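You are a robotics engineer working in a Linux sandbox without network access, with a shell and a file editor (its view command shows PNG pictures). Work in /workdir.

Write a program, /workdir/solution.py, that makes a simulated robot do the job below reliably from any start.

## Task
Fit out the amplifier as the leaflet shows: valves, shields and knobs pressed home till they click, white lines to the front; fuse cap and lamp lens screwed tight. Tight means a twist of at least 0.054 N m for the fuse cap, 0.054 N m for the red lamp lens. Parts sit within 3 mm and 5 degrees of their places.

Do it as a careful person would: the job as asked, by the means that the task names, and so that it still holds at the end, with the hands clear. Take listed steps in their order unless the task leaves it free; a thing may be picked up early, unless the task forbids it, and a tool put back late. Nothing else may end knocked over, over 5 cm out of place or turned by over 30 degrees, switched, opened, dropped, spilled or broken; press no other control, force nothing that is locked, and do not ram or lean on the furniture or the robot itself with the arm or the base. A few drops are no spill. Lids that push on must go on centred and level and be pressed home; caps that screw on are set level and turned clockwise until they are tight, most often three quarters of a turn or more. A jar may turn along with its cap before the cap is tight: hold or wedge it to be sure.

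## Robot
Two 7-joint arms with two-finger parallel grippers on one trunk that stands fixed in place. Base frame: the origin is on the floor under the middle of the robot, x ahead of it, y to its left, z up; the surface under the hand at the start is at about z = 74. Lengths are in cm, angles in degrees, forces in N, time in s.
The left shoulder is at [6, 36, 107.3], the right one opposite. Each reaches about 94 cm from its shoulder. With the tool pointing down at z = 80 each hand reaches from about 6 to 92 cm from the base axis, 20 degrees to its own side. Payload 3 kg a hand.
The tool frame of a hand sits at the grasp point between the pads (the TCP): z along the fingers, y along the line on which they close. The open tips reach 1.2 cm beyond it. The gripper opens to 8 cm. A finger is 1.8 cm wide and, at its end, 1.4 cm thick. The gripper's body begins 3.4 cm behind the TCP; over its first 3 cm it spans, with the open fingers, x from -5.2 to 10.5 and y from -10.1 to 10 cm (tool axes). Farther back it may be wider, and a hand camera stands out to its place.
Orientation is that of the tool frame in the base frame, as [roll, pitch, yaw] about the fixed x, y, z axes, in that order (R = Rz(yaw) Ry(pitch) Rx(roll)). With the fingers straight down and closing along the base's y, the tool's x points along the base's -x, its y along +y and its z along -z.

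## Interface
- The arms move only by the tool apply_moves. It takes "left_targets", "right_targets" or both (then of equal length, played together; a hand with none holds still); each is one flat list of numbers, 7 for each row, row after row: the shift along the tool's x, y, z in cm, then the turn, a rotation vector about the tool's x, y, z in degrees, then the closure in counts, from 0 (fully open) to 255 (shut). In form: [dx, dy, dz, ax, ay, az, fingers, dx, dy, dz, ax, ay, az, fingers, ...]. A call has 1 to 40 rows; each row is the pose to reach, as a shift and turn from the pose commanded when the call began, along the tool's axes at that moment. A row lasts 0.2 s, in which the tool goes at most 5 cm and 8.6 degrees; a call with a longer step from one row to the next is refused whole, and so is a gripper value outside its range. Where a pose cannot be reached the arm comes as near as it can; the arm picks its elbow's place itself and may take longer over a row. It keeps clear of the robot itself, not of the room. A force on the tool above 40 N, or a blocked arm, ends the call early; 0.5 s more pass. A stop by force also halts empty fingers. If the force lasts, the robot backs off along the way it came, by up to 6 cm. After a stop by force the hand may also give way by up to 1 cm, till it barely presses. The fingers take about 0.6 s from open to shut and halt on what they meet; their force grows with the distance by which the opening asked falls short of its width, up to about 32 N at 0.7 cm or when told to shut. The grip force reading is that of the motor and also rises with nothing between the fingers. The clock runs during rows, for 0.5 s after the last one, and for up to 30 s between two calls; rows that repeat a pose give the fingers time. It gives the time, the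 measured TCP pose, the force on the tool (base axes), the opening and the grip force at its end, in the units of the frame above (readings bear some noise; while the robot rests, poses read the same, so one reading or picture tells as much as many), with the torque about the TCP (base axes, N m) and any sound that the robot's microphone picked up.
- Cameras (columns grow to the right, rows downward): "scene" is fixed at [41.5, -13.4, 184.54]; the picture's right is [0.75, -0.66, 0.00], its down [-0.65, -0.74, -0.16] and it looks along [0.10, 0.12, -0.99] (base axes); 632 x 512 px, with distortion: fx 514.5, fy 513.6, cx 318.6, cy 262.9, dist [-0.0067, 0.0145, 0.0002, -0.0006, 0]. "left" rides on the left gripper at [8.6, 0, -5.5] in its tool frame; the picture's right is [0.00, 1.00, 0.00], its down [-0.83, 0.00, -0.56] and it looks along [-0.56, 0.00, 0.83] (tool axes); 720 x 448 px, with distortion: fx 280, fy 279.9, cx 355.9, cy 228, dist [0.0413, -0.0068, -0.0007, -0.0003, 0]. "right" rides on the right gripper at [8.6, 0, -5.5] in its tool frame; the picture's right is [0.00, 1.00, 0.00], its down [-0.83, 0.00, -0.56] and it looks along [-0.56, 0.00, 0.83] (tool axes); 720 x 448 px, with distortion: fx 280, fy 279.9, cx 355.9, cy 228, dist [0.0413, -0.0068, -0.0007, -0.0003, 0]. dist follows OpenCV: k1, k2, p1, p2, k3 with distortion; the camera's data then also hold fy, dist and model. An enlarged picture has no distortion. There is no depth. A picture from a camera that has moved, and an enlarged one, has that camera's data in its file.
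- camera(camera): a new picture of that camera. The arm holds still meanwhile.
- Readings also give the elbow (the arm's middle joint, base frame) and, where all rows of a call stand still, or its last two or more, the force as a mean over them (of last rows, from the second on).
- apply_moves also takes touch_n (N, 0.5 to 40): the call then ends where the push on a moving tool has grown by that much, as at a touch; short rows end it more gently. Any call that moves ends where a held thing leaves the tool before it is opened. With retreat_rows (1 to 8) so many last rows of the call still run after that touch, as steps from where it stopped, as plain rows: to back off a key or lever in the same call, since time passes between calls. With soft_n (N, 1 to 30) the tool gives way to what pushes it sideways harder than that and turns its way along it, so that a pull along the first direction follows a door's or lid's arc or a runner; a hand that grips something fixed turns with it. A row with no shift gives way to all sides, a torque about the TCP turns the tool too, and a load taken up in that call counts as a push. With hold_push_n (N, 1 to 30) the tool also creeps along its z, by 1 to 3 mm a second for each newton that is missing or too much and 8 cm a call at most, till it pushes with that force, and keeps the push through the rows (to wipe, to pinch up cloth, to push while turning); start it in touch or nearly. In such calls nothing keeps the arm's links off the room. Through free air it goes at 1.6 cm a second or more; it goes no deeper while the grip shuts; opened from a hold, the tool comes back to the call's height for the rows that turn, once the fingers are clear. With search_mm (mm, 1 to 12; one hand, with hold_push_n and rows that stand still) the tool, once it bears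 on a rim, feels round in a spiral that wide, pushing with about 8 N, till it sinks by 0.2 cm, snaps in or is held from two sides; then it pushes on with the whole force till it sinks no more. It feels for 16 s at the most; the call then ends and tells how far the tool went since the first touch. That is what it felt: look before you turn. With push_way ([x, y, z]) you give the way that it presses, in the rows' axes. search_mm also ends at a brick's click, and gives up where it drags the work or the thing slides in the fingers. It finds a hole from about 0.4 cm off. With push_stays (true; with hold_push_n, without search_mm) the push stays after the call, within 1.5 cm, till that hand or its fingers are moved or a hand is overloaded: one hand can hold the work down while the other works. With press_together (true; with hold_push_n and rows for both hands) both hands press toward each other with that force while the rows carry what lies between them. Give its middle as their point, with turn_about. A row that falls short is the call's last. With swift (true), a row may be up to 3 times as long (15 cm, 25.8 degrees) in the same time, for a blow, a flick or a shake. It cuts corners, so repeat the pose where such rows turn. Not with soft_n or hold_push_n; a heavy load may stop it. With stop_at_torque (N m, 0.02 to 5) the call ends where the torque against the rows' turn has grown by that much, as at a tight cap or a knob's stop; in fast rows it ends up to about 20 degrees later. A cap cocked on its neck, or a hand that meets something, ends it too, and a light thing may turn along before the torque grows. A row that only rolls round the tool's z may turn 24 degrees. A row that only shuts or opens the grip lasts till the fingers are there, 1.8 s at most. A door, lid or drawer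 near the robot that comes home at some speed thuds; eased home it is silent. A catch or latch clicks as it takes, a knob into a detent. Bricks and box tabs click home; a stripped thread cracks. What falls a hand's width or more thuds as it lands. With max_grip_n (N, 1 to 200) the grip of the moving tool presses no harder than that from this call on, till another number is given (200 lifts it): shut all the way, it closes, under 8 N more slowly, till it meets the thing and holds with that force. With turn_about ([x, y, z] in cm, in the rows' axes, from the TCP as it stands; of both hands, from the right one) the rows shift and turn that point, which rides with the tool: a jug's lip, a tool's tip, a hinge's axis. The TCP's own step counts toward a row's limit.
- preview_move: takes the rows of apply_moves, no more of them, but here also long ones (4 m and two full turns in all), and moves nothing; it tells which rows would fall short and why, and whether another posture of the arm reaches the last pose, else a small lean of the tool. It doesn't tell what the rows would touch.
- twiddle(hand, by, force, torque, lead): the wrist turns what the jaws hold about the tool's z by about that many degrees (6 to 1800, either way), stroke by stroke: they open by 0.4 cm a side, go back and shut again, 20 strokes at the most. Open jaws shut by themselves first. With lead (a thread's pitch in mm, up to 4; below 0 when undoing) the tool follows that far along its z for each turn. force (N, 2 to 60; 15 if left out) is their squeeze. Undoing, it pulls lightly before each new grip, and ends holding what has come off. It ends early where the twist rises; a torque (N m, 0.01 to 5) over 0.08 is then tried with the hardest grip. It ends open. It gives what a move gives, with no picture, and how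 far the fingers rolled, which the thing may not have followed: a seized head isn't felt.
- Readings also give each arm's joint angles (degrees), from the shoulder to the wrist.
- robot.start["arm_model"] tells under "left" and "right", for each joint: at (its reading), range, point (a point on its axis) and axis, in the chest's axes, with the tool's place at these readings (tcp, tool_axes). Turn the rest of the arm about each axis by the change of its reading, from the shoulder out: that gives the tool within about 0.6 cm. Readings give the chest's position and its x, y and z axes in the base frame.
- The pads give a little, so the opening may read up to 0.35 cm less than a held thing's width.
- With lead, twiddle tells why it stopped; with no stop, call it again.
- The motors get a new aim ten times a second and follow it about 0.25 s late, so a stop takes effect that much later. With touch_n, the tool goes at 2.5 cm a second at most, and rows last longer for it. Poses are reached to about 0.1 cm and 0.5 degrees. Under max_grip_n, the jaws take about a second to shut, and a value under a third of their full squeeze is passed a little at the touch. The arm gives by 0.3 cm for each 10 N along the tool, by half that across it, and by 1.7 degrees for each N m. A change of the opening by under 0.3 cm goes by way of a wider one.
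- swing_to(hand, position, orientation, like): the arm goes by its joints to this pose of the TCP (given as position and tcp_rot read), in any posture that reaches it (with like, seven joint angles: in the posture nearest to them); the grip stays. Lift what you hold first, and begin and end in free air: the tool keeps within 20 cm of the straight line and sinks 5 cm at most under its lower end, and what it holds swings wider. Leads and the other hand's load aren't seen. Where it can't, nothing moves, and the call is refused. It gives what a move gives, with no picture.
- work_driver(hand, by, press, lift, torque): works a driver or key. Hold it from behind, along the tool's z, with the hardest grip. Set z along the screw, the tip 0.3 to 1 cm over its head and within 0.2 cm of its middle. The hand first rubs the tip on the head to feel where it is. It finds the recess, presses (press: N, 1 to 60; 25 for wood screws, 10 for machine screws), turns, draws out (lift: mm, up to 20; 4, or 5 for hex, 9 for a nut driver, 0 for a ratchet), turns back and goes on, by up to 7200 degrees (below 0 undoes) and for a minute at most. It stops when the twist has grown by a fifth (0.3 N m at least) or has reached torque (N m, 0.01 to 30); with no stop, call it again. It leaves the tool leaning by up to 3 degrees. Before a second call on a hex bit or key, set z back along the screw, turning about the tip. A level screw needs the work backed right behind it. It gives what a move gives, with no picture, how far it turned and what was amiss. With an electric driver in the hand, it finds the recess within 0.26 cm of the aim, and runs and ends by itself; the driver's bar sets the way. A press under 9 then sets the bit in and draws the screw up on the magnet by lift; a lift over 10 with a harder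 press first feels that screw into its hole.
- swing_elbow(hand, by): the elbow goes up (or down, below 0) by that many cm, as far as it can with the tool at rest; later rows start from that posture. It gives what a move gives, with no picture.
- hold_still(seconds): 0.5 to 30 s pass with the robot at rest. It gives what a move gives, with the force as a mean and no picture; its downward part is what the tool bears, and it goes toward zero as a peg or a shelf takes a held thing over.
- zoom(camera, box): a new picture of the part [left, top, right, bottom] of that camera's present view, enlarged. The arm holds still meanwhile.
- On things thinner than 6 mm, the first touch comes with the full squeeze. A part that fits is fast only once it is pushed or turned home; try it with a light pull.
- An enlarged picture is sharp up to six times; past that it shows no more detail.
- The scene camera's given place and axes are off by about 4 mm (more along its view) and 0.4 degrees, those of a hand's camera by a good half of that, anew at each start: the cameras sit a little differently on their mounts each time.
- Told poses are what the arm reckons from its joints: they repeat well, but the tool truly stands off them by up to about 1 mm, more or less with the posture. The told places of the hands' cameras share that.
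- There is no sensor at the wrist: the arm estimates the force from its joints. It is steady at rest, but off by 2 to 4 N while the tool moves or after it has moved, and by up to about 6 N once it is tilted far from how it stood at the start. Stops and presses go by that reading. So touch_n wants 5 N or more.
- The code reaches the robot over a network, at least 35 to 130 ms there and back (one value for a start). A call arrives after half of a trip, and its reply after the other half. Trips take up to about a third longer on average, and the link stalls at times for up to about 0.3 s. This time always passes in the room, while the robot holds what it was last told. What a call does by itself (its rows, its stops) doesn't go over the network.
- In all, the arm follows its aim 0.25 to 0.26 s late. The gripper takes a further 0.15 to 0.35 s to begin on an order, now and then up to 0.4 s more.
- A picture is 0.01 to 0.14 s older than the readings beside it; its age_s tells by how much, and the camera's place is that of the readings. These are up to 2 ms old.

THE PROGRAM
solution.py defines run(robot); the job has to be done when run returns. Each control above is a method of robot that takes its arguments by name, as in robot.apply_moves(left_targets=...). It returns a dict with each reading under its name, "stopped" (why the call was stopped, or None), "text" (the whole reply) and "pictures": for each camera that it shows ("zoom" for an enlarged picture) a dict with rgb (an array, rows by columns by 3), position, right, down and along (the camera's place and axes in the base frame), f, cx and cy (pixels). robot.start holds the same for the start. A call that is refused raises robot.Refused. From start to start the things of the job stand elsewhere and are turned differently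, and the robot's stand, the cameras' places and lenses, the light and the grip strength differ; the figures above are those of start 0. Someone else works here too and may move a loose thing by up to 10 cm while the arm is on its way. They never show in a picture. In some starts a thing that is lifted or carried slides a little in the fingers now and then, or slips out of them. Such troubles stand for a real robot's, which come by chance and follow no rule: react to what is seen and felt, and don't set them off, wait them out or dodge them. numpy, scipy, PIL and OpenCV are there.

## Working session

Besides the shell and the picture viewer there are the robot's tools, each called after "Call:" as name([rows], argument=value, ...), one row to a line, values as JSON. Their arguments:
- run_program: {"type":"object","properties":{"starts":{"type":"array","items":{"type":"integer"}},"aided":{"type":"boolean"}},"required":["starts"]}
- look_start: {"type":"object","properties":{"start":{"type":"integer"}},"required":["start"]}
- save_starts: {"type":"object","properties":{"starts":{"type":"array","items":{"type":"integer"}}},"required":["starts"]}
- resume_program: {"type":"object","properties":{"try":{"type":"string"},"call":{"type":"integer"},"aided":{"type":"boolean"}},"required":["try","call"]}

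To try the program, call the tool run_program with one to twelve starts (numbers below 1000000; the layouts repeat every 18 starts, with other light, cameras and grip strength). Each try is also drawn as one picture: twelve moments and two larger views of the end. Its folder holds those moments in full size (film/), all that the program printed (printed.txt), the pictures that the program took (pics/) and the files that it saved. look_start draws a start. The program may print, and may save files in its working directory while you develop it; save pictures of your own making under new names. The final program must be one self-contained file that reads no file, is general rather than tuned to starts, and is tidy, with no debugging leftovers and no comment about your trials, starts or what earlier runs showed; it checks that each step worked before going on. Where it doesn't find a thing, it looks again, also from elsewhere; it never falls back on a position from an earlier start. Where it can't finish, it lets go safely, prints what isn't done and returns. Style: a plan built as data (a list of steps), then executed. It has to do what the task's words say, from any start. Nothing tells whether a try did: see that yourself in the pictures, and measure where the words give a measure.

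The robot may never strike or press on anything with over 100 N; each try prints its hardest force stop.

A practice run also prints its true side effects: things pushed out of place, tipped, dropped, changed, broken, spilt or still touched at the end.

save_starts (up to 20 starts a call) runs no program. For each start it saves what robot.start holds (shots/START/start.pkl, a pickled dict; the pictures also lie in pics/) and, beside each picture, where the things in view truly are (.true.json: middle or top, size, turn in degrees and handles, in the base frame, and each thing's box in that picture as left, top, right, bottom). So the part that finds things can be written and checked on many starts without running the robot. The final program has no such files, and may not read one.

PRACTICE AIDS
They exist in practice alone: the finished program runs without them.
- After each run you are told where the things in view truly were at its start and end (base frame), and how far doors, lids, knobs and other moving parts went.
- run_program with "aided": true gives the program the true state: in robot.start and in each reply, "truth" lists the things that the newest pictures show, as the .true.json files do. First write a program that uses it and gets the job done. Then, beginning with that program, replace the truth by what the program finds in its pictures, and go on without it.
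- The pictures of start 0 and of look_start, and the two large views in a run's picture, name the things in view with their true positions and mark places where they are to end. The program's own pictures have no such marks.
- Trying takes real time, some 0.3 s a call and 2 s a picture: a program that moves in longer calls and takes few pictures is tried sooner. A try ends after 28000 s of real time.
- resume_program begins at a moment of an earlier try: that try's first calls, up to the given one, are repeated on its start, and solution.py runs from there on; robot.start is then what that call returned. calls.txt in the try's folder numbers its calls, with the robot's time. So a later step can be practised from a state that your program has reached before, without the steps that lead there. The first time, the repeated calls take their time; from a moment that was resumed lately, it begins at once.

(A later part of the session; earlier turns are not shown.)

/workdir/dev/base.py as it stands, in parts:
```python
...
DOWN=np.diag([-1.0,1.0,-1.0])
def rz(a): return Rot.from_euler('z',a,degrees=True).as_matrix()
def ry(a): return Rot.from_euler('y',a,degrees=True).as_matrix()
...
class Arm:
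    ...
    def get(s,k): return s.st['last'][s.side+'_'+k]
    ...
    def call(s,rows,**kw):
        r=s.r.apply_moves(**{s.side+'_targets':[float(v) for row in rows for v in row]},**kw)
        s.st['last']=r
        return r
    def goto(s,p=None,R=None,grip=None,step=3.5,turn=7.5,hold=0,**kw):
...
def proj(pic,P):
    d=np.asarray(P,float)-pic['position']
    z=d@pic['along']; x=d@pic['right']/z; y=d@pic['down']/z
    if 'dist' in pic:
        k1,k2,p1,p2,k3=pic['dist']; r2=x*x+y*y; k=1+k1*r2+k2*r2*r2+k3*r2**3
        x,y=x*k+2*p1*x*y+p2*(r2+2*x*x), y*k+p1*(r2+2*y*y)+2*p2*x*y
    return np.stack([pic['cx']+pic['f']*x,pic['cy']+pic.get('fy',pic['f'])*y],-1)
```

View /workdir/runs/002_start0/film.png

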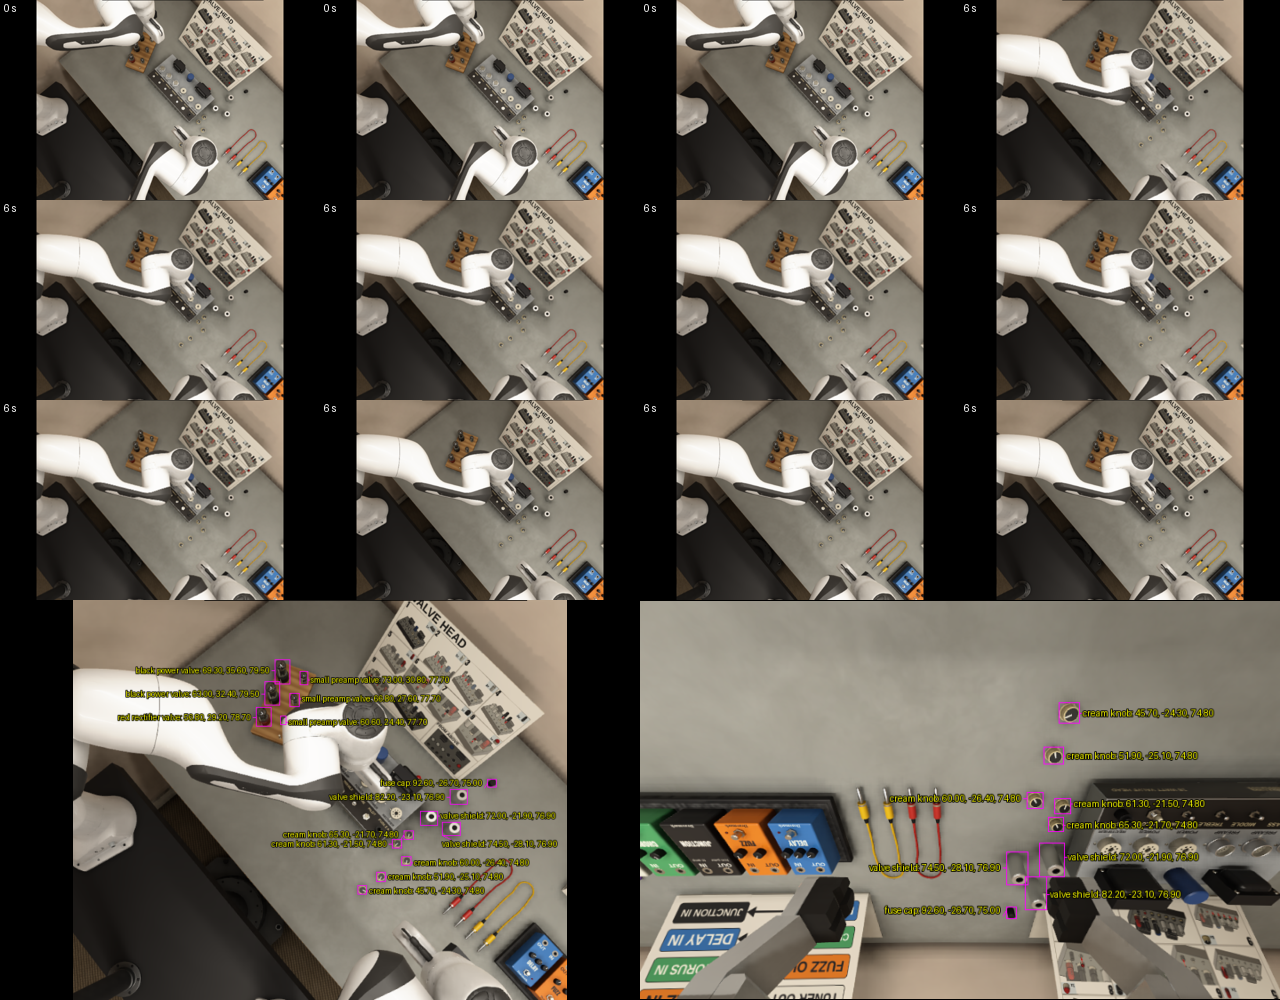

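```bash
cd /workdir && python3 -c "
import pickle,numpy as np,cv2
o=pickle.load(open('runs/002_start0/out.pkl','rb'))
W=np.zeros((1250,1900,3),np.uint8)
for i in range(3):
  for j in range(3):
    p=o[f'leaf{i}{j}']; s=1270/p['f']
    M=np.array([[s,0,900-s*p['cx']],[0,s,500-s*p['cy']]])
    w=cv2.warpAffine(p['rgb'],M,(1900,1250)); m=cv2.erode(cv2.warpAffine(np.ones((450,720),np.uint8),M,(1900,1250)),np.ones((5,5)))
    W[m>0]=w[m>0]
cv2.imwrite('v/leaf.png',W[::-1,::-1,::-1][250:1250,300:1700])
"
```

```text
(no output)
```

View /workdir/v/leaf.png

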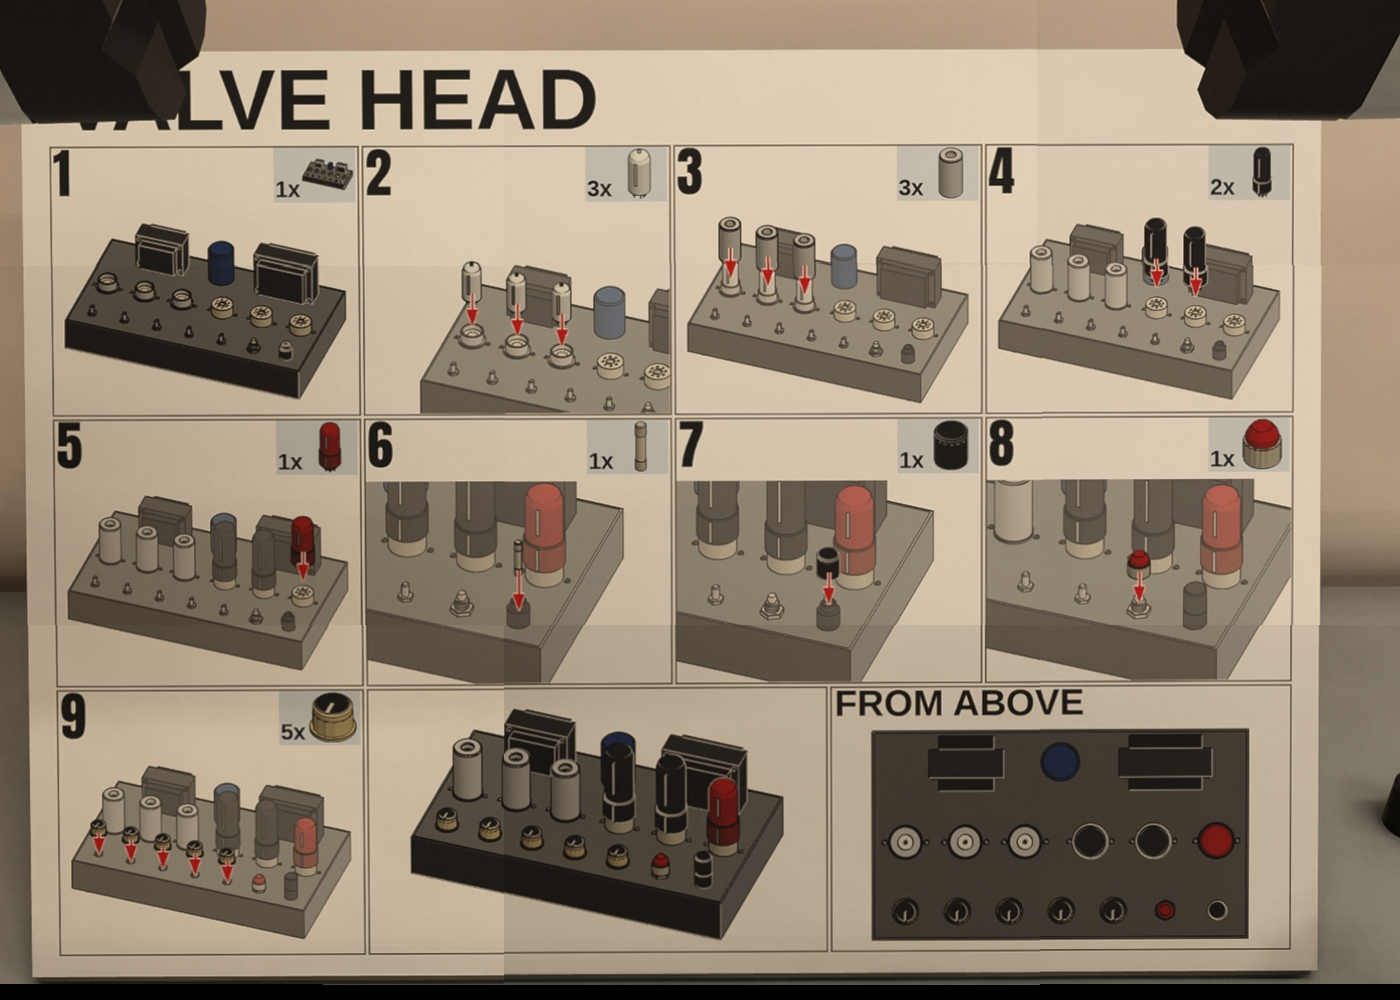

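```bash
cd /workdir && cat > dev/e2.py <<'EOF'
def run(robot):
    st={'last':robot.start}
    L=Arm(robot,'left',st);Rr=Arm(robot,'right',st)
    out={}
    def keep(name,pic,arm):
        pic=dict(pic); pic['tcp']=arm.p; pic['R']=arm.R; out[name]=pic; return pic
    def cam(name,arm):
        st['last']=robot.hold_still(seconds=1.0)
        return keep(name,robot.camera(camera=arm.side)['pictures'][arm.side],arm)
    def z(name,arm,pic,P,k):
        u,v=proj(pic,P) if len(P)==3 else P
        w,h=360/k,224/k
        u=min(max(u,w),720-w);v=min(max(v,h),448-h)
        r=robot.zoom(camera=arm.side,box=[int(u-w),int(v-h),int(u+w),int(v+h)]); return keep(name,r['pictures']['zoom'],arm)
    Rr.goto([45,-40,105])
    # amp from above
    L.goto([72,0,100],ry(34)@DOWN)
    p=cam('top',L)
    for i,y in enumerate([10,-1,-12]): z(f'top{i}',L,p,[66,y,79],2.5)
    L.goto([66,-1,92],DOWN)
    p=cam('front',L)
    for i,y in enumerate([10,-1,-12]): z(f'front{i}',L,p,[66,y,79],2.5)
    z('fingers',L,p,(356,350),2)
    L.goto([66,-1,95],rz(-60)@DOWN)
    p=cam('side',L)
    for i,y in enumerate([10,-1,-12]): z(f'side{i}',L,p,[66,y,79],2.5)
    L.goto([66,-1,95],rz(60)@DOWN,grip=255,hold=3)
    p=cam('side2',L)
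    for i,y in enumerate([10,-1,-12]): z(f'side2{i}',L,p,[66,y,79],2.5)
    z('shut',L,p,(356,350),3)
    L.goto([55,26,92],DOWN,grip=0)
    p=cam('rack',L)
    z('rack0',L,p,[58,26,78],3); z('rack1',L,p,[68,31,79],3)
    L.goto([62,20,92],rz(90)@DOWN,grip=0)
    p=cam('rackb',L)
    z('rackb0',L,p,[58,26,78],2); z('rackb1',L,p,[68,31,79],2)
    L.goto([50,35,105],DOWN)
    Rr.goto([66,-24,88],DOWN)
    p=cam('parts',Rr)
    z('parts0',Rr,p,[61.3,-23,75],3);z('parts1',Rr,p,[73,-24,77],3)
    r=robot.camera(camera='scene')
    pickle.dump(out,open('out.pkl','wb'))
EOF
cat dev/base.py dev/e2.py > solution.py
```

```text
(no output)
```

Call:
run_program(starts=[0], aided=true)

```text
start 0: the program ran to its end; ended at 39 s after 44 calls; force stops 0; side effects: none; picture: runs/003_start0/film.png
truly, at the start (base frame, cm): fuse middle [56.8, 22.5, 75.9], turned -63.0 degrees; small preamp valve middle [60.6, 24.4, 77.7], turned -63.0 degrees; valve shield middle [82.2, -23.1, 76.9], turned -94.0 degrees; small preamp valve middle [66.8, 27.6, 77.7], turned -63.0 degrees; valve shield middle [72.0, -21.9, 76.9], turned -81.0 degrees; small preamp valve middle [73.0, 30.8, 77.7], turned -63.0 degrees; valve shield middle [74.5, -28.1, 76.9], turned -112.0 degrees; black power valve middle [63.0, 32.4, 79.5], turned -63.0 degrees; black power valve middle [69.3, 35.6, 79.5], turned -63.0 degrees; red rectifier valve middle [56.8, 29.2, 78.7], turned -63.0 degrees; cream knob middle [61.3, -21.5, 74.8], turned -93.0 degrees; cream knob middle [45.7, -24.3, 74.8], turned 25.0 degrees; cream knob middle [51.9, -25.1, 74.8], turned -71.0 degrees; cream knob middle [60.0, -26.4, 74.8], turned -57.0 degrees; cream knob middle [65.3, -21.7, 74.8],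 turned -58.0 degrees; fuse cap middle [92.6, -26.7, 75.0], turned -88.0 degrees
truly, at the end (base frame, cm): fuse middle [56.8, 22.5, 75.9], turned -63.0 degrees; small preamp valve middle [60.6, 24.4, 77.7], turned -63.0 degrees; valve shield middle [82.2, -23.1, 76.9], turned -94.0 degrees; small preamp valve middle [66.8, 27.6, 77.7], turned -63.0 degrees; valve shield middle [72.0, -21.9, 76.9], turned -81.0 degrees; small preamp valve middle [73.0, 30.8, 77.7], turned -63.0 degrees; valve shield middle [74.5, -28.1, 76.9], turned -112.0 degrees; black power valve middle [63.0, 32.4, 79.5], turned -63.0 degrees; black power valve middle [69.3, 35.6, 79.5], turned -63.0 degrees; red rectifier valve middle [56.8, 29.2, 78.7], turned -63.0 degrees; cream knob middle [61.3, -21.5, 74.8], turned -93.0 degrees; cream knob middle [60.0, -26.4, 74.8], turned -57.0 degrees; cream knob middle [65.3, -21.7, 74.8], turned -58.0 degrees; fuse cap middle [92.6, -26.7, 75.0], turned -88.0 degrees; red lamp lens middle [78.2, -12.0, 75.0], turned -75.0 degrees; red jack plug middle [61.2, -43.3, 74.7], turned -90.0 degrees
```

```bash
cd /workdir; cat > dev/mont.py <<'EOF'
import pickle,sys,numpy as np,cv2
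def mont(ims,cols,out,flip=False):
    h=max(i.shape[0] for i in ims);w=max(i.shape[1] for i in ims)
    rows=(len(ims)+cols-1)//cols
    W=np.zeros((rows*h,cols*w,3),np.uint8)
    for k,i in enumerate(ims):
        if flip: i=i[::-1,::-1]
        W[(k//cols)*h:(k//cols)*h+i.shape[0],(k%cols)*w:(k%cols)*w+i.shape[1]]=i
    cv2.imwrite(out,W[...,::-1])
if __name__=='__main__':
    o=pickle.load(open(sys.argv[1],'rb'))
    mont([o[n]['rgb'] for n in sys.argv[4:]],int(sys.argv[3]),sys.argv[2],True)
EOF
d=$(ls -d runs/*|tail -1); python3 dev/mont.py $d/out.pkl v/a.png 2 top0 top2 front0 front2; python3 dev/mont.py $d/out.pkl v/b.png 2 rack0 rackb0 parts0 parts1 fingers shut
```

```text
(no output)
```

View /workdir/v/a.png

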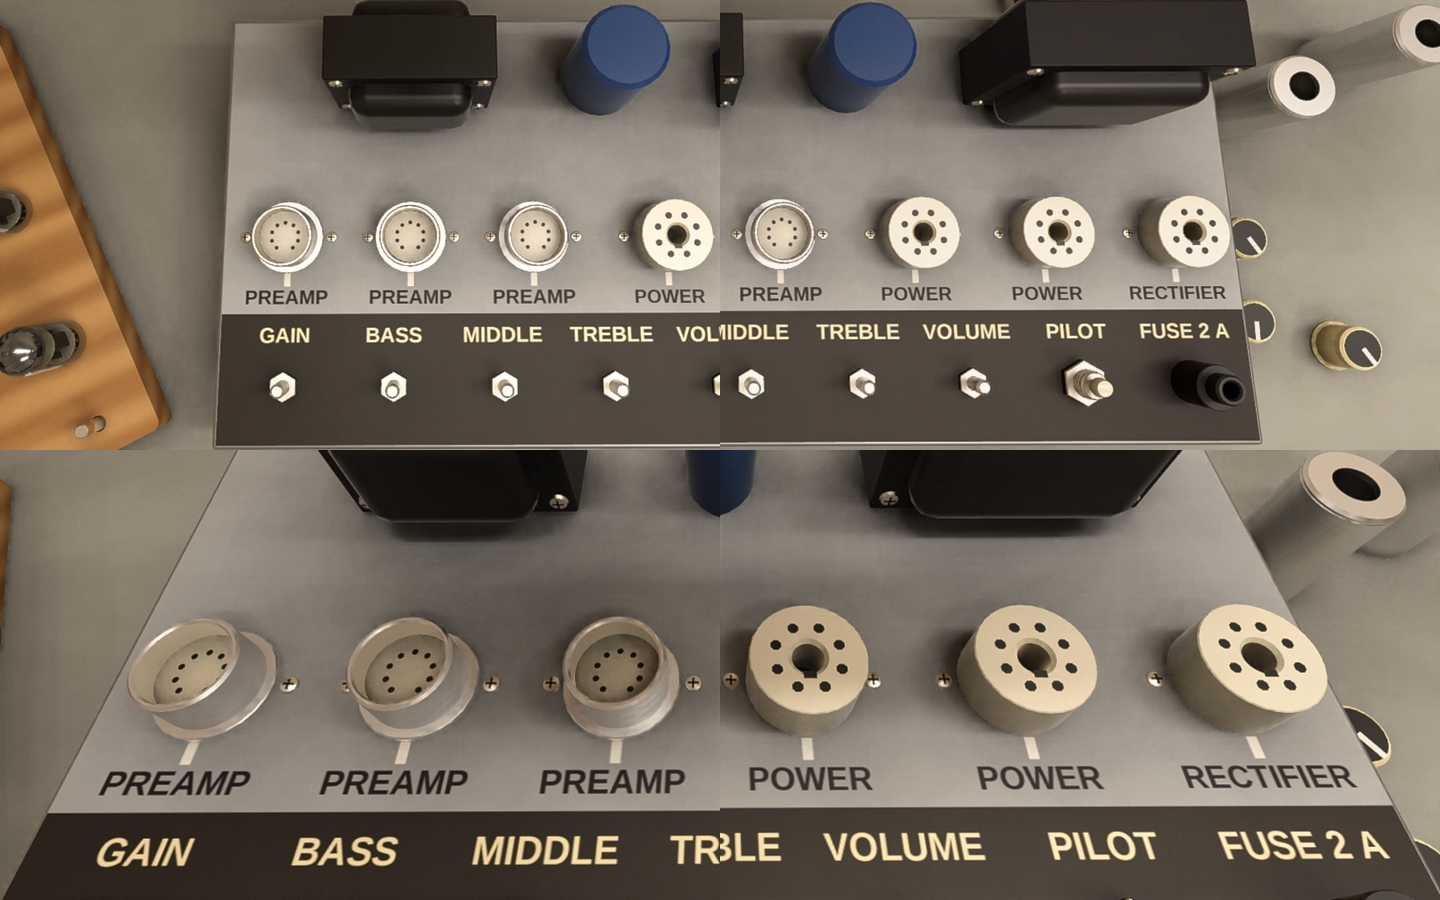

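View /workdir/v/b.png

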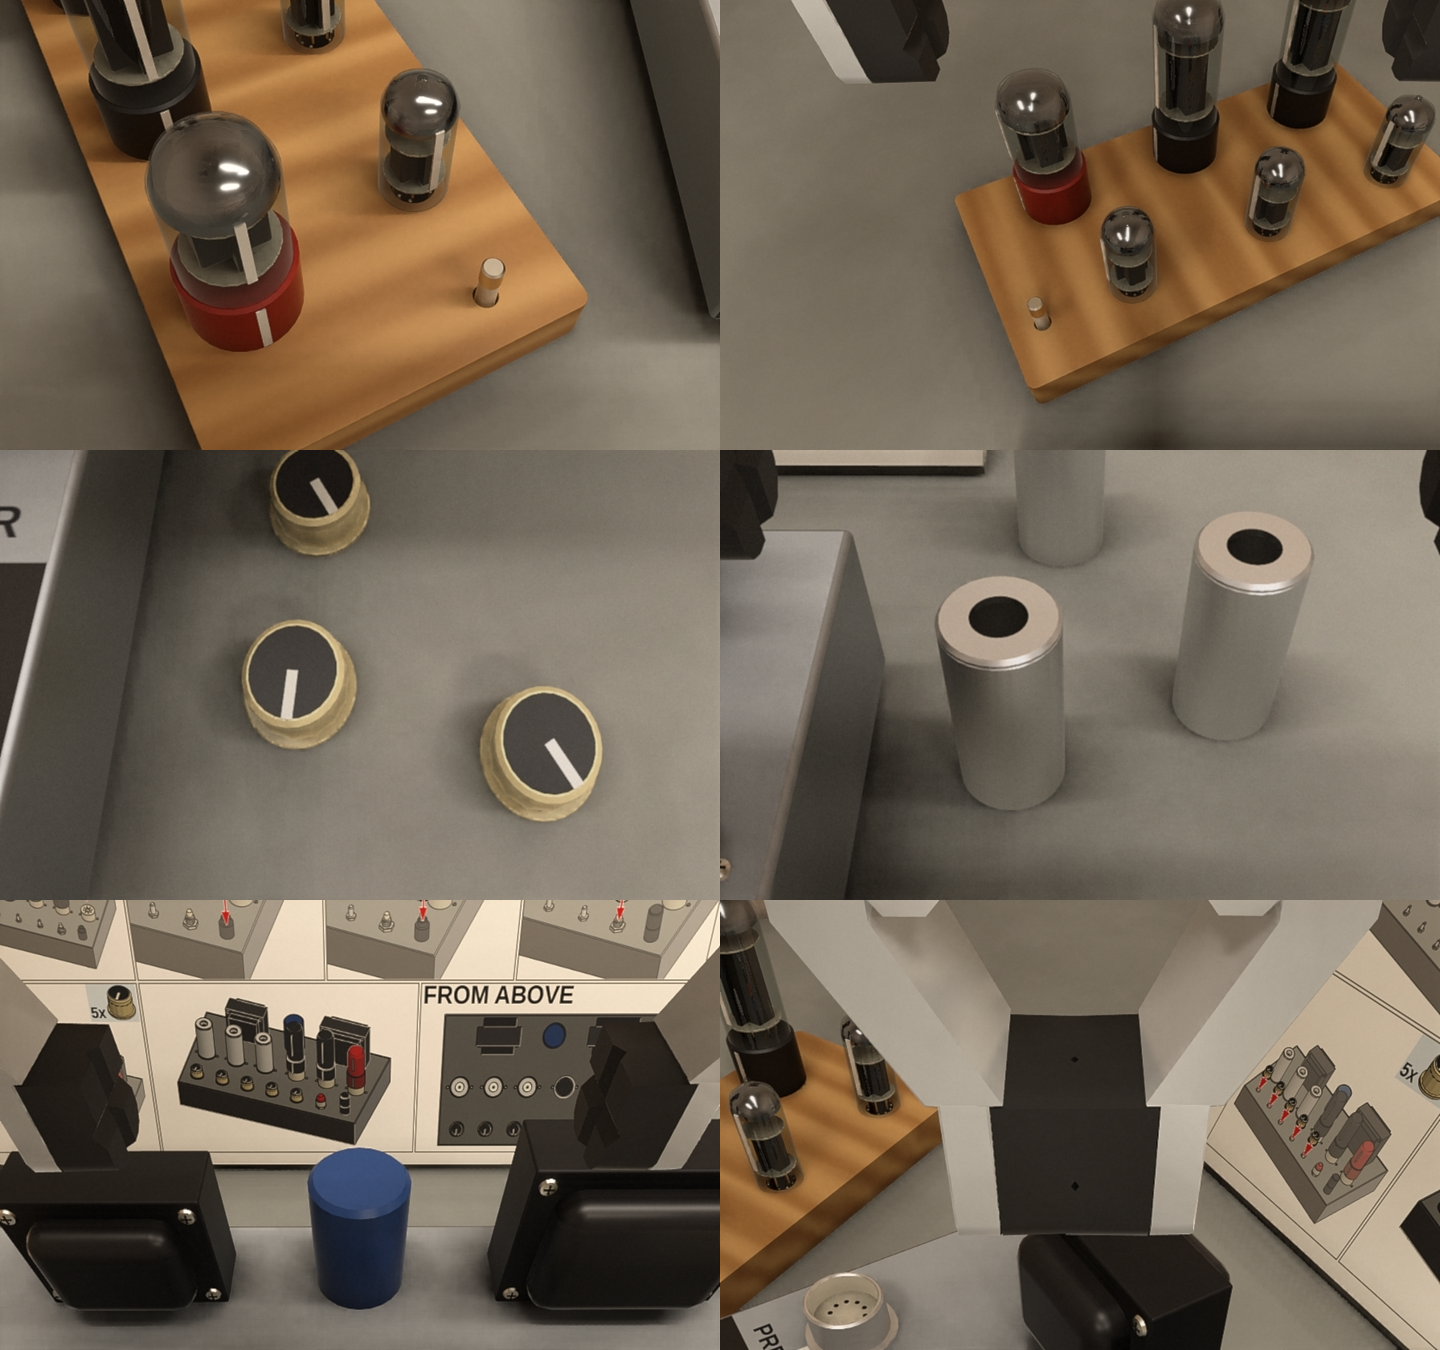

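```bash
cd /workdir && d=runs/003_start0; python3 dev/mont.py $d/out.pkl v/a.png 2 side side0 side2 side21 top rack
cat > dev/e3.py <<'EOF'
def run(robot):
    st={'last':robot.start}
    L=Arm(robot,'left',st);Rr=Arm(robot,'right',st)
    out={}
    def keep(name,pic,arm):
        pic=dict(pic); pic['tcp']=arm.p; pic['R']=arm.R; pic['gap']=arm.get('finger_gap'); out[name]=pic; return pic
    sc=robot.start['pictures']['scene']
    def z(name,arm,P,k):
        u,v=proj(sc,P)
        w,h=316/k,256/k
        u=min(max(u,w),632-w);v=min(max(v,h),512-h)
        r=robot.zoom(camera='scene',box=[int(u-w),int(v-h),int(u+w),int(v+h)]); return keep(name,r['pictures']['zoom'],arm)
    P=np.array([50,-20,97.0])
    d=P-sc['position']; a=math.degrees(math.atan2(d[1],d[0]))
    for n,y in [('a',a-90),('b',a),('c',a-135),('d',a-180)]:
        r=Rr.goto(P,rz(y)@DOWN,hold=4); print(r['text'].split('\n')[-3], Rr.get('joint angles'))
        z(n,Rr,P+[0,0,9],2.2)
        z(n+'f',Rr,P+[0,0,1],6)
    Rr.goto(P,rz(a)@DOWN,grip=200,hold=4)
    z('e',Rr,P+[0,0,1],6)
    r=robot.zoom(camera='right',box=[266,290,446,402]); keep('pads',r['pictures']['zoom'],Rr)
    for g in [255,240,220,200,160,128,64,0]:
        r=Rr.call([[0,0,0,0,0,0,g]]); print(g,Rr.get('finger_gap'),Rr.get('grip_force'),r['clock'])
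    pickle.dump(out,open('out.pkl','wb'))
EOF
cat dev/base.py dev/e3.py > solution.py
```

```text
(no output)
```

Call:
run_program(starts=[12], aided=true)

```text
start 12: the program ran to its end; ended at 30 s after 23 calls; force stops 0; side effects: none; picture: runs/004_start12/film.png
truly, at the start (base frame, cm): fuse middle [51.0, 39.4, 75.9], turned -98.0 degrees; small preamp valve middle [55.2, 38.9, 77.7], turned -98.0 degrees; valve shield middle [69.7, -18.3, 76.9], turned -63.0 degrees; small preamp valve middle [62.1, 38.0, 77.7], turned -98.0 degrees; valve shield middle [88.6, -19.5, 76.9], turned -119.0 degrees; small preamp valve middle [69.1, 37.0, 77.7], turned -98.0 degrees; valve shield middle [88.7, -26.2, 76.9], turned -67.0 degrees; black power valve middle [61.7, 44.1, 79.5], turned -98.0 degrees; black power valve middle [68.7, 43.1, 79.5], turned -98.0 degrees; red rectifier valve middle [54.8, 45.0, 78.7], turned -98.0 degrees; cream knob middle [52.7, -6.0, 74.8], turned -21.0 degrees; cream knob middle [55.3, -21.0, 74.8], turned -93.0 degrees; cream knob middle [57.2, -25.3, 74.8], turned -120.0 degrees; cream knob middle [50.9, -13.3, 74.8], turned -105.0 degrees; cream knob middle [62.9, -18.4, 74.8], turned -74.0 degrees; fuse cap middle [52.0, -0.1, 75.0], turned -69.0 degrees
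truly, at the end (base frame, cm): fuse middle [51.0, 39.4, 75.9], turned -98.0 degrees; small preamp valve middle [55.2, 38.9, 77.7], turned -98.0 degrees; valve shield middle [69.7, -18.3, 76.9], turned -63.0 degrees; small preamp valve middle [62.1, 38.0, 77.7], turned -98.0 degrees; valve shield middle [88.6, -19.5, 76.9], turned -119.0 degrees; small preamp valve middle [69.1, 37.0, 77.7], turned -98.0 degrees; valve shield middle [88.7, -26.2, 76.9], turned -67.0 degrees; black power valve middle [61.7, 44.1, 79.5], turned -98.0 degrees; black power valve middle [68.7, 43.1, 79.5], turned -98.0 degrees; red rectifier valve middle [54.8, 45.0, 78.7], turned -98.0 degrees; cream knob middle [52.7, -6.0, 74.8], turned -21.0 degrees; cream knob middle [55.3, -21.0, 74.8], turned -93.0 degrees; cream knob middle [57.2, -25.3, 74.8], turned -120.0 degrees; cream knob middle [50.9, -13.3, 74.8], turned -105.0 degrees; cream knob middle [62.9, -18.4, 74.8], turned -74.0 degrees; fuse cap middle [52.0, -0.1, 75.0], turned -69.0 degrees
right joints allow a turn about the tool's z of: [80.0, -240.0] [16.4, -5.2, 3.6, 141.0, 0.7, 44.3, 34.7]
right joints allow a turn about the tool's z of: [170.0, -150.0] [20.1, -5.2, -0.1, 141.1, 0.1, 44.1, -54.2]
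right joints allow a turn about the tool's z of: [40.0, -290.0] [12.9, -5.3, 7.2, 141.1, 0.8, 44.0, 79.9]
right joints allow a turn about the tool's z of: [30.0, -330.0] [-34.5, -9.1, 54.6, 140.8, 10.3, 45.0, 117.5]
255 0.0 25.2 22.3
240 0.4 0.0 23.8
220 1.09 0.1 24.8
200 1.7 0.1 25.8
160 3.0 0.1 27.0
128 3.99 0.0 27.9
64 6.01 0.0 29.1
0 8.0 0.1 30.3
```

```bash
cd /workdir; d=$(ls -d runs/*|tail -1); cat $d/printed.txt; python3 dev/mont.py $d/out.pkl v/b.png 3 a b c d af bf cf e pads; python3 -c "
import pickle,sys
sys.path.insert(0,'dev')
from mont import mont
o=pickle.load(open('$d/out.pkl','rb'))
mont([o[n]['rgb'][:,:632] for n in 'a b c d af bf cf e pads'.split()],3,'v/b.png')
"
```

```text
right joints allow a turn about the tool's z of: [80.0, -240.0] [16.4, -5.2, 3.6, 141.0, 0.7, 44.3, 34.7]
right joints allow a turn about the tool's z of: [170.0, -150.0] [20.1, -5.2, -0.1, 141.1, 0.1, 44.1, -54.2]
right joints allow a turn about the tool's z of: [40.0, -290.0] [12.9, -5.3, 7.2, 141.1, 0.8, 44.0, 79.9]
right joints allow a turn about the tool's z of: [30.0, -330.0] [-34.5, -9.1, 54.6, 140.8, 10.3, 45.0, 117.5]
255 0.0 25.2 22.3
240 0.4 0.0 23.8
220 1.09 0.1 24.8
200 1.7 0.1 25.8
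160 3.0 0.1 27.0
128 3.99 0.0 27.9
64 6.01 0.0 29.1
0 8.0 0.1 30.3
```

View /workdir/v/a.png

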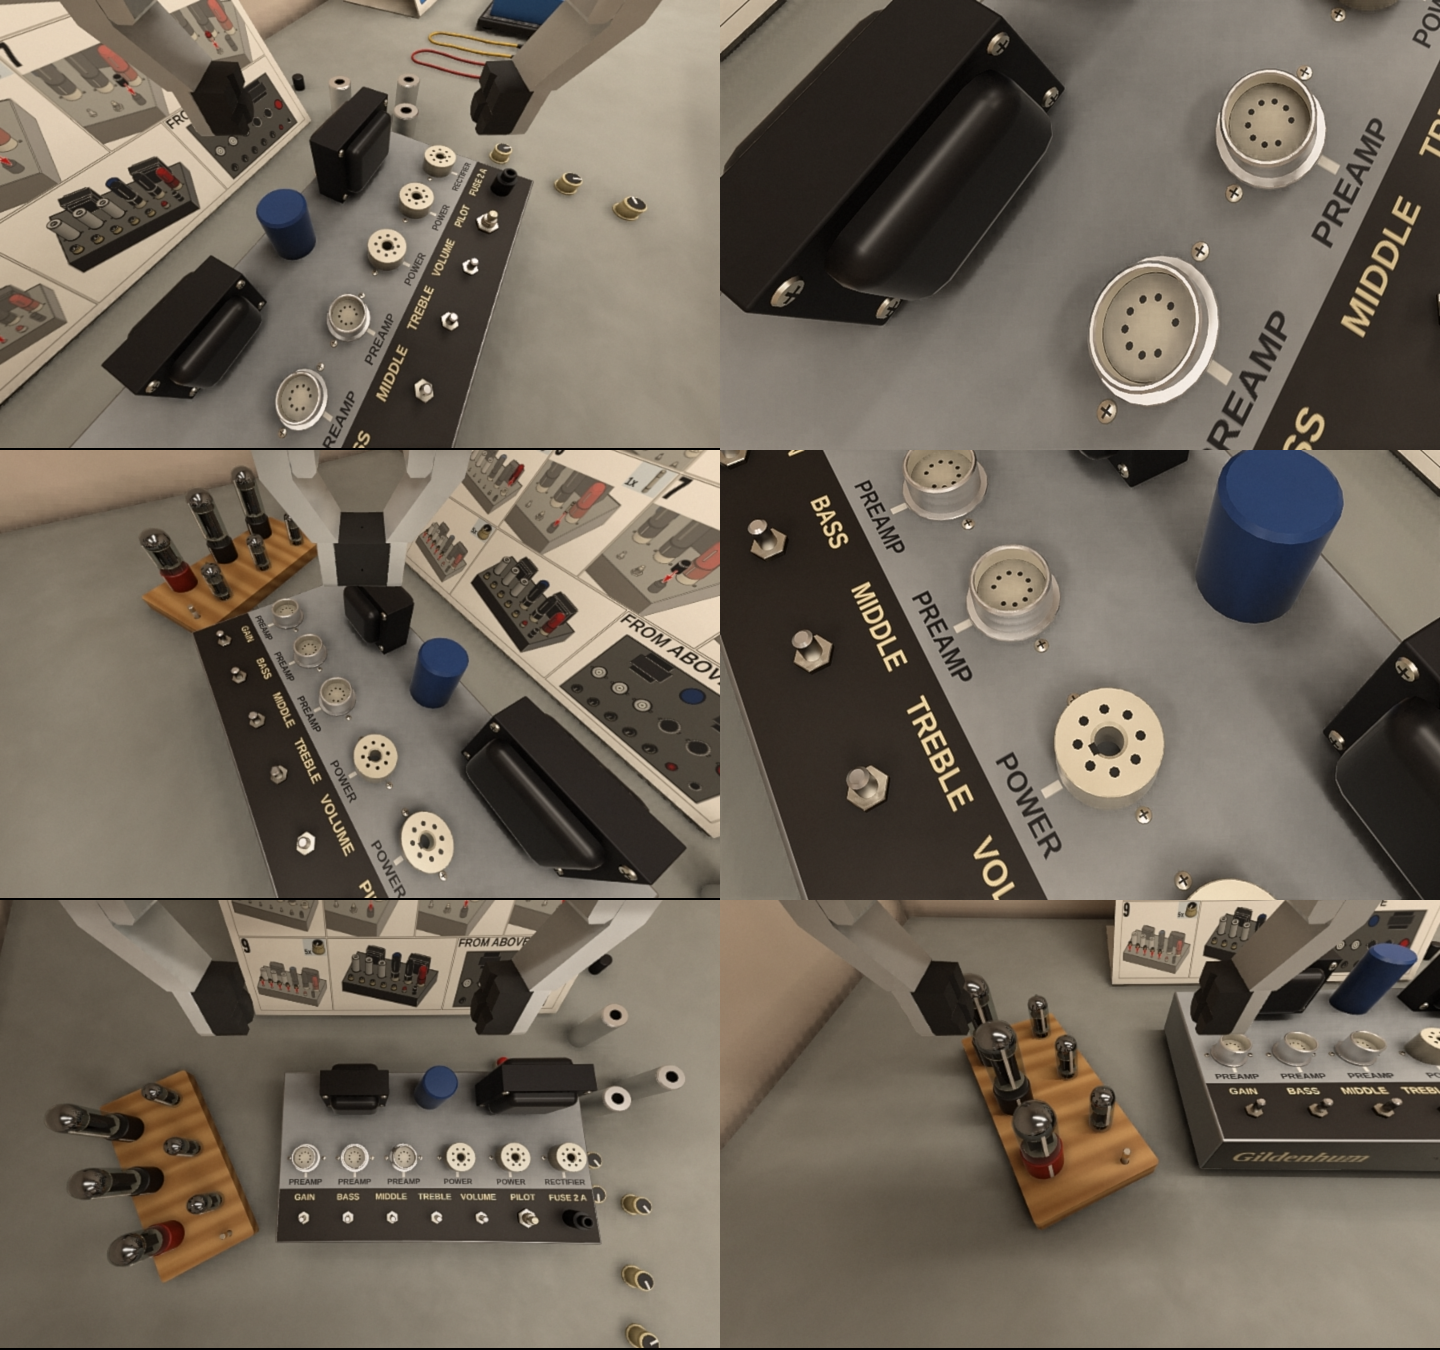

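View /workdir/v/b.png

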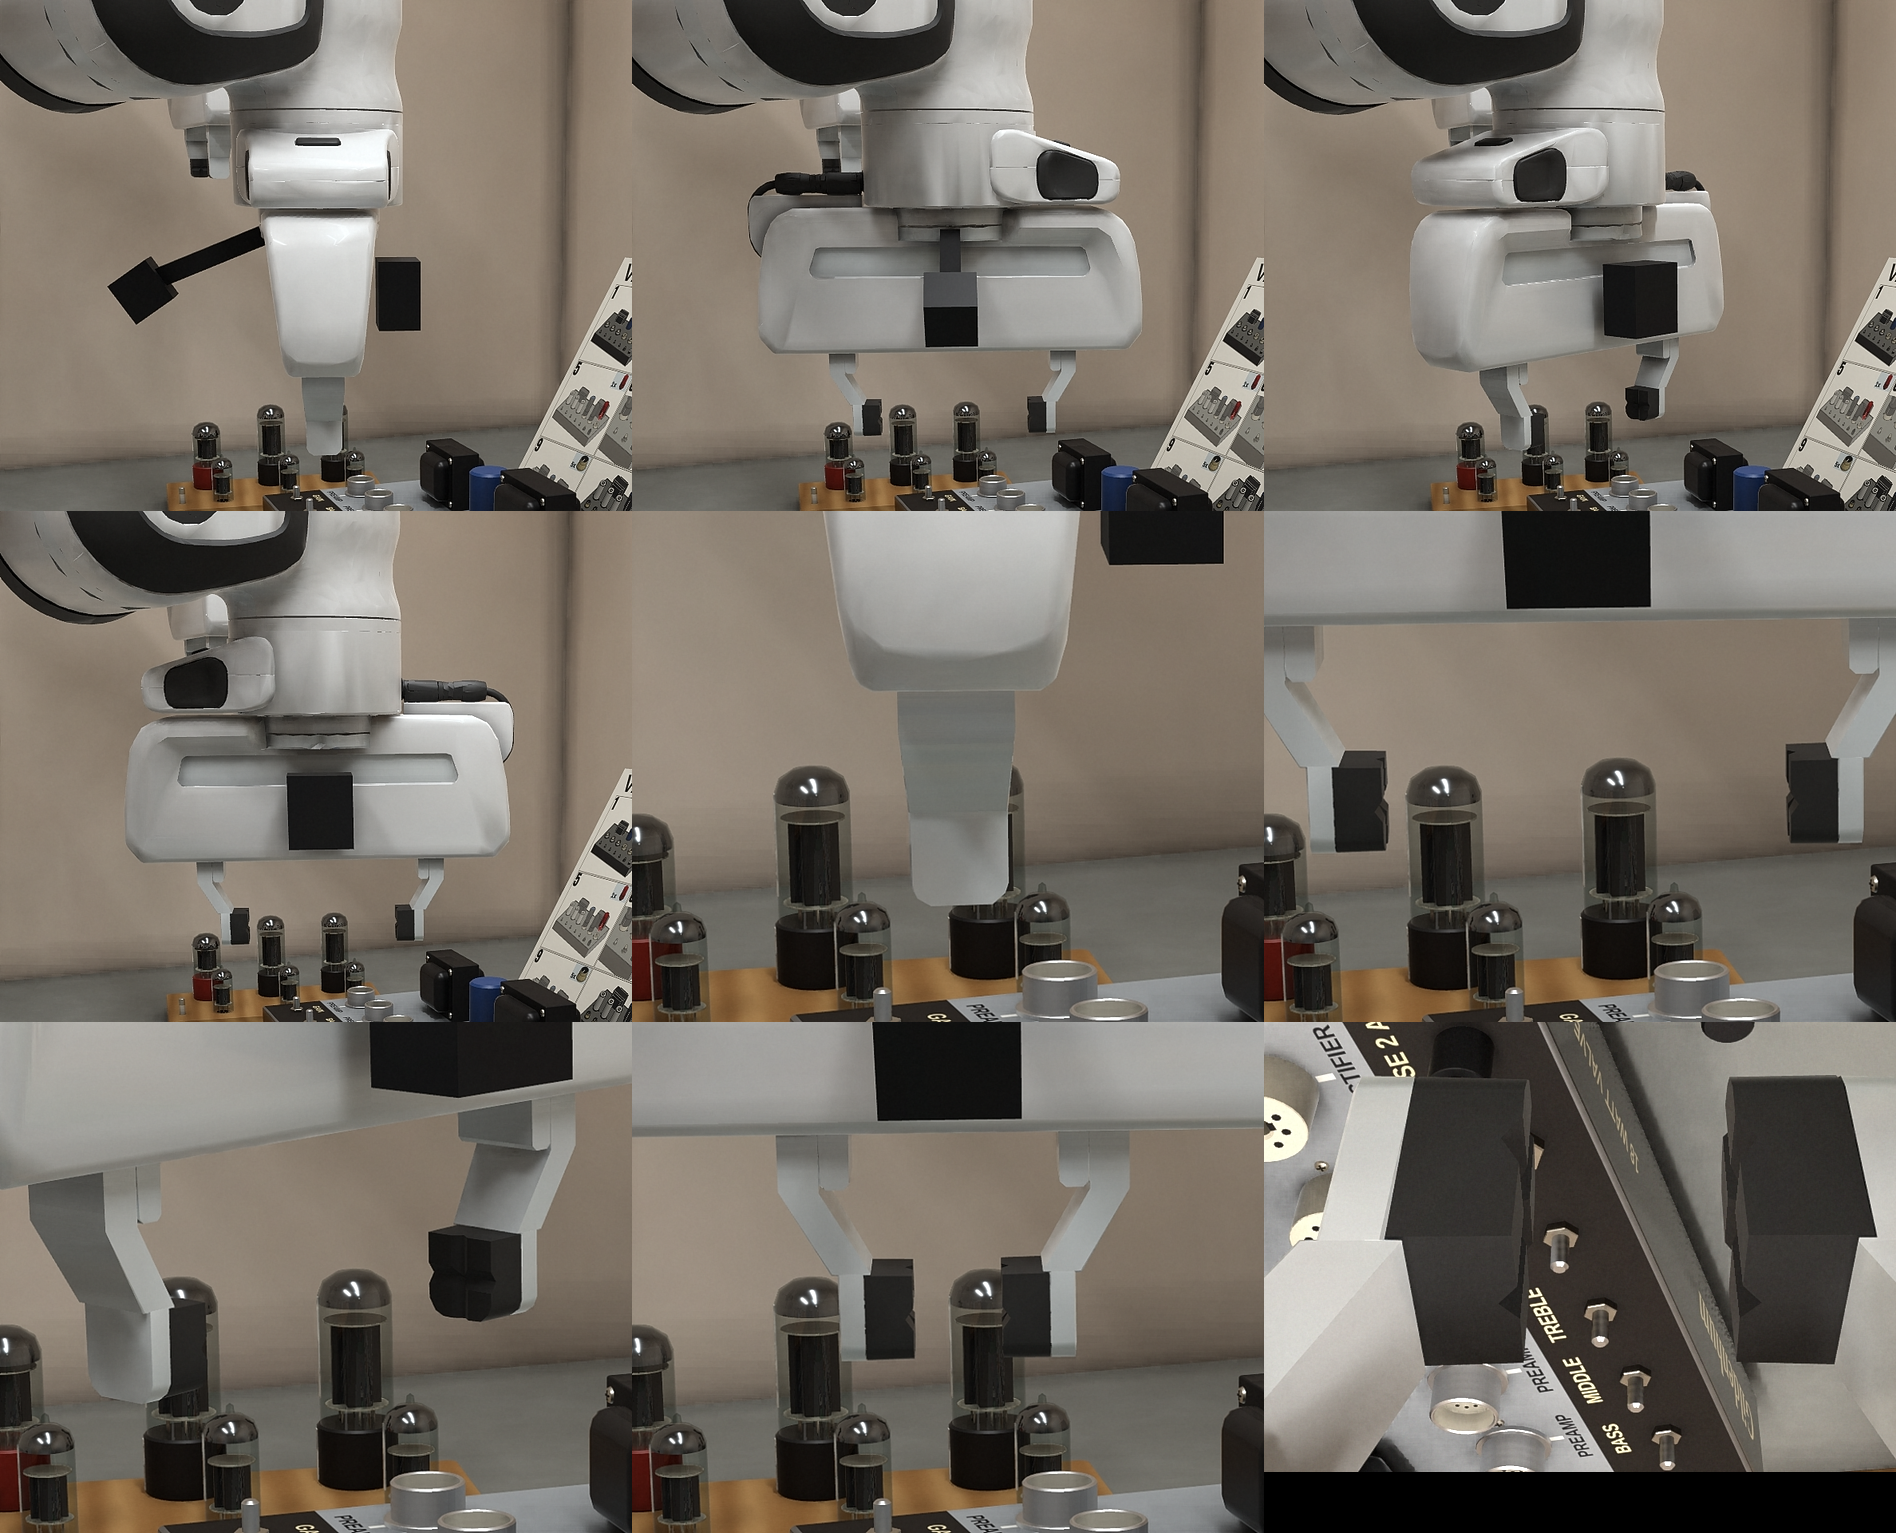

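```bash
cd /workdir && cat > dev/geo.py <<'EOF'
import sys; sys.path.insert(0,'/workdir/dev')
from base import *
from mont import mont
def ray(pic,uv):
    uv=np.asarray(uv,float).reshape(-1,1,2)
    K=np.array([[pic['f'],0,pic['cx']],[0,pic.get('fy',pic['f']),pic['cy']],[0,0,1]])
    n=cv2.undistortPoints(uv,K,np.array(pic.get('dist',np.zeros(5)),float)).reshape(-1,2)
    d=n[:,:1]*pic['right']+n[:,1:]*pic['down']+pic['along']
    return d/np.linalg.norm(d,axis=1,keepdims=True)
def onz(pic,uv,z):
    d=ray(pic,uv); return pic['position']+d*((z-pic['position'][2])/d[:,2:])
def tri(obs):
    A=np.zeros((3,3));b=np.zeros(3)
    for pic,uv in obs:
        d=ray(pic,uv)[0];M=np.eye(3)-np.outer(d,d);A+=M;b+=M@pic['position']
    return np.linalg.solve(A,b)
np.set_printoptions(precision=3,suppress=True,linewidth=150)
EOF
python3 - <<'EOF'
import sys; sys.path.insert(0,'/workdir/dev')
from geo import *
o=pickle.load(open('/workdir/runs/004_start12/out.pkl','rb'))
def tool(n,uv,axis,val):
    p=o[n];d=ray(p,uv)@p['R'];c=p['R'].T@(p['position']-p['tcp']);return c+d*((val-c[axis])/d[:,axis:axis+1])
print('block',tool('a',[(378,258),(420,260),(420,330),(378,329)],1,-1.6))
print('cam',tool('a',[(108,286),(136,323),(178,292),(152,257),(262,228),(264,245)],1,-1.2))
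print('body',tool('a',[(285,374),(357,374),(281,357),(363,357),(262,215),(378,215)],1,-9))
print('finger',tool('af',[(898-632,692-511),(1015-632,692-511),(910-632,815-511),(1008-632,815-511),(915-632,903-511),(1005-632,903-511)],1,-5.5))
print('finger y',tool('e',[(777-632,1137-1022),(778-632,1185-1022),(840-632,1275-1022),(840-632,1358-1022),(915-632,1358-1022),(915-632,1260-1022),(1003-632,1357-1022),(1077-632,1357-1022),(1130-632,1180-1022),(849-632,1185-1022),(1057-632,1182-1022)],0,0.9))
print('body y',tool('b',[(760-632,345),(1141-632,340),(770-632,213),(1125-632,210),(748-632,200),(1119-632,180),(862-632,150),(1030-632,115)],0,0))
o=pickle.load(open('/workdir/runs/003_start0/out.pkl','rb'))
def F(n,x,y): return (o[n],(719-x%720,449-y%450))
print('power1 top',tri([F('top0',675,233),F('front2',808,657),F('side21',1109,741)]))
print('screw pre3 right',tri([F('top0',576,237),F('front0',694,682),F('side21',1042,646),F('side0',1305,73)]))
print('pre3 pins',tri([F('top0',537,236),F('front0',618,674),F('side21',1012,590),F('side0',1270,122)]))
print('pre3 rim',tri([F('top0',538,233),F('front0',619,662),F('side21',1011,579),F('side0',1272,118)]))
print('treble top',tri([F('top0',619,387),F('side21',862,779)]))
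print('middle top',tri([F('top0',505,387),F('side21',805,641)]))
print('cap top',tri([F('top0',627,46),F('side21',1281,497)]))
for z in [78.8,79]:
  print(z,'corners',onz(*F('top0',235,24),z),onz(*F('top0',215,446),z),onz(*F('top2',1261,442),z))
print('fuse top',tri([F('top2',1230,391),(o['side'],(719-508,447-175))]))
print('pilot top',tri([F('top2',1104,388),(o['side'],(719-493,447-215))]))
print('tr small top corner',tri([F('top0',497,79),F('side0',1005,10)]), 'big',tri([F('top2',1027,65),(o['side2'],(719-521,447-(697-450)))]))
EOF
```

```text
block [[-3.061 -1.6   -9.034]
 [-5.238 -1.6   -8.923]
 [-5.238 -1.6   -5.291]
 [-3.029 -1.6   -5.366]]
cam [[ 10.728  -1.2    -7.647]
 [  9.436  -1.2    -5.746]
 [  7.226  -1.2    -7.319]
 [  8.442  -1.2    -9.099]
 [  2.839  -1.2   -10.541]
 [  2.765  -1.2    -9.685]]
body [[  1.696  -9.     -4.284]
 [ -1.63   -9.     -4.239]
 [  1.857  -9.     -5.078]
 [ -1.919  -9.     -5.032]
 [  2.517  -9.    -11.476]
 [ -2.671  -9.    -11.474]]
finger [[ 0.95  -5.5   -3.528]
 [-1.148 -5.5   -3.499]
 [ 0.789 -5.5   -1.268]
 [-0.986 -5.5   -1.236]
 [ 0.736 -5.5    0.375]
 [-0.904 -5.5    0.409]]
finger y [[ 0.9    3.266 -4.056]
 [ 0.9    3.281 -3.124]
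 [ 0.9    2.152 -1.338]
 [ 0.9    2.205  0.315]
 [ 0.9    0.745  0.344]
 [ 0.9    0.693 -1.609]
 [ 0.9   -0.977  0.359]
 [ 0.9   -2.431  0.388]
 [ 0.9   -3.512 -3.12 ]
 [ 0.9    1.922 -3.104]
 [ 0.9   -2.093 -3.102]]
body y [[  0.     10.075  -4.48 ]
 [  0.    -10.266  -4.485]
 [  0.      9.137 -11.297]
 [  0.     -9.305 -11.393]
 [  0.     10.206 -11.952]
 [  0.     -8.968 -12.932]
 [  0.      4.316 -14.435]
 [  0.     -4.313 -16.184]]
power1 top [65.485 -3.815 81.   ]
screw pre3 right [65.4    0.163 79.771]
pre3 pins [65.369  2.05  80.501]
pre3 rim [65.397  2.047 81.083]
treble top [59.142 -1.226 80.646]
middle top [59.11   3.507 80.715]
cap top [72.695 -1.154 84.323]
78.8 corners [[75.624 16.073 78.8  ]] [[56.454 15.935 78.8  ]] [[ 56.621 -18.697  78.8  ]]
79 corners [[75.553 16.014 79.   ]] [[56.501 15.877 79.   ]] [[ 56.666 -18.543  79.   ]]
fuse top [ 59.172 -15.667  81.468]
pilot top [ 59.156 -10.758  81.241]
tr small top corner [71.18   3.987 85.123] big [71.615 -6.236 87.398]
```

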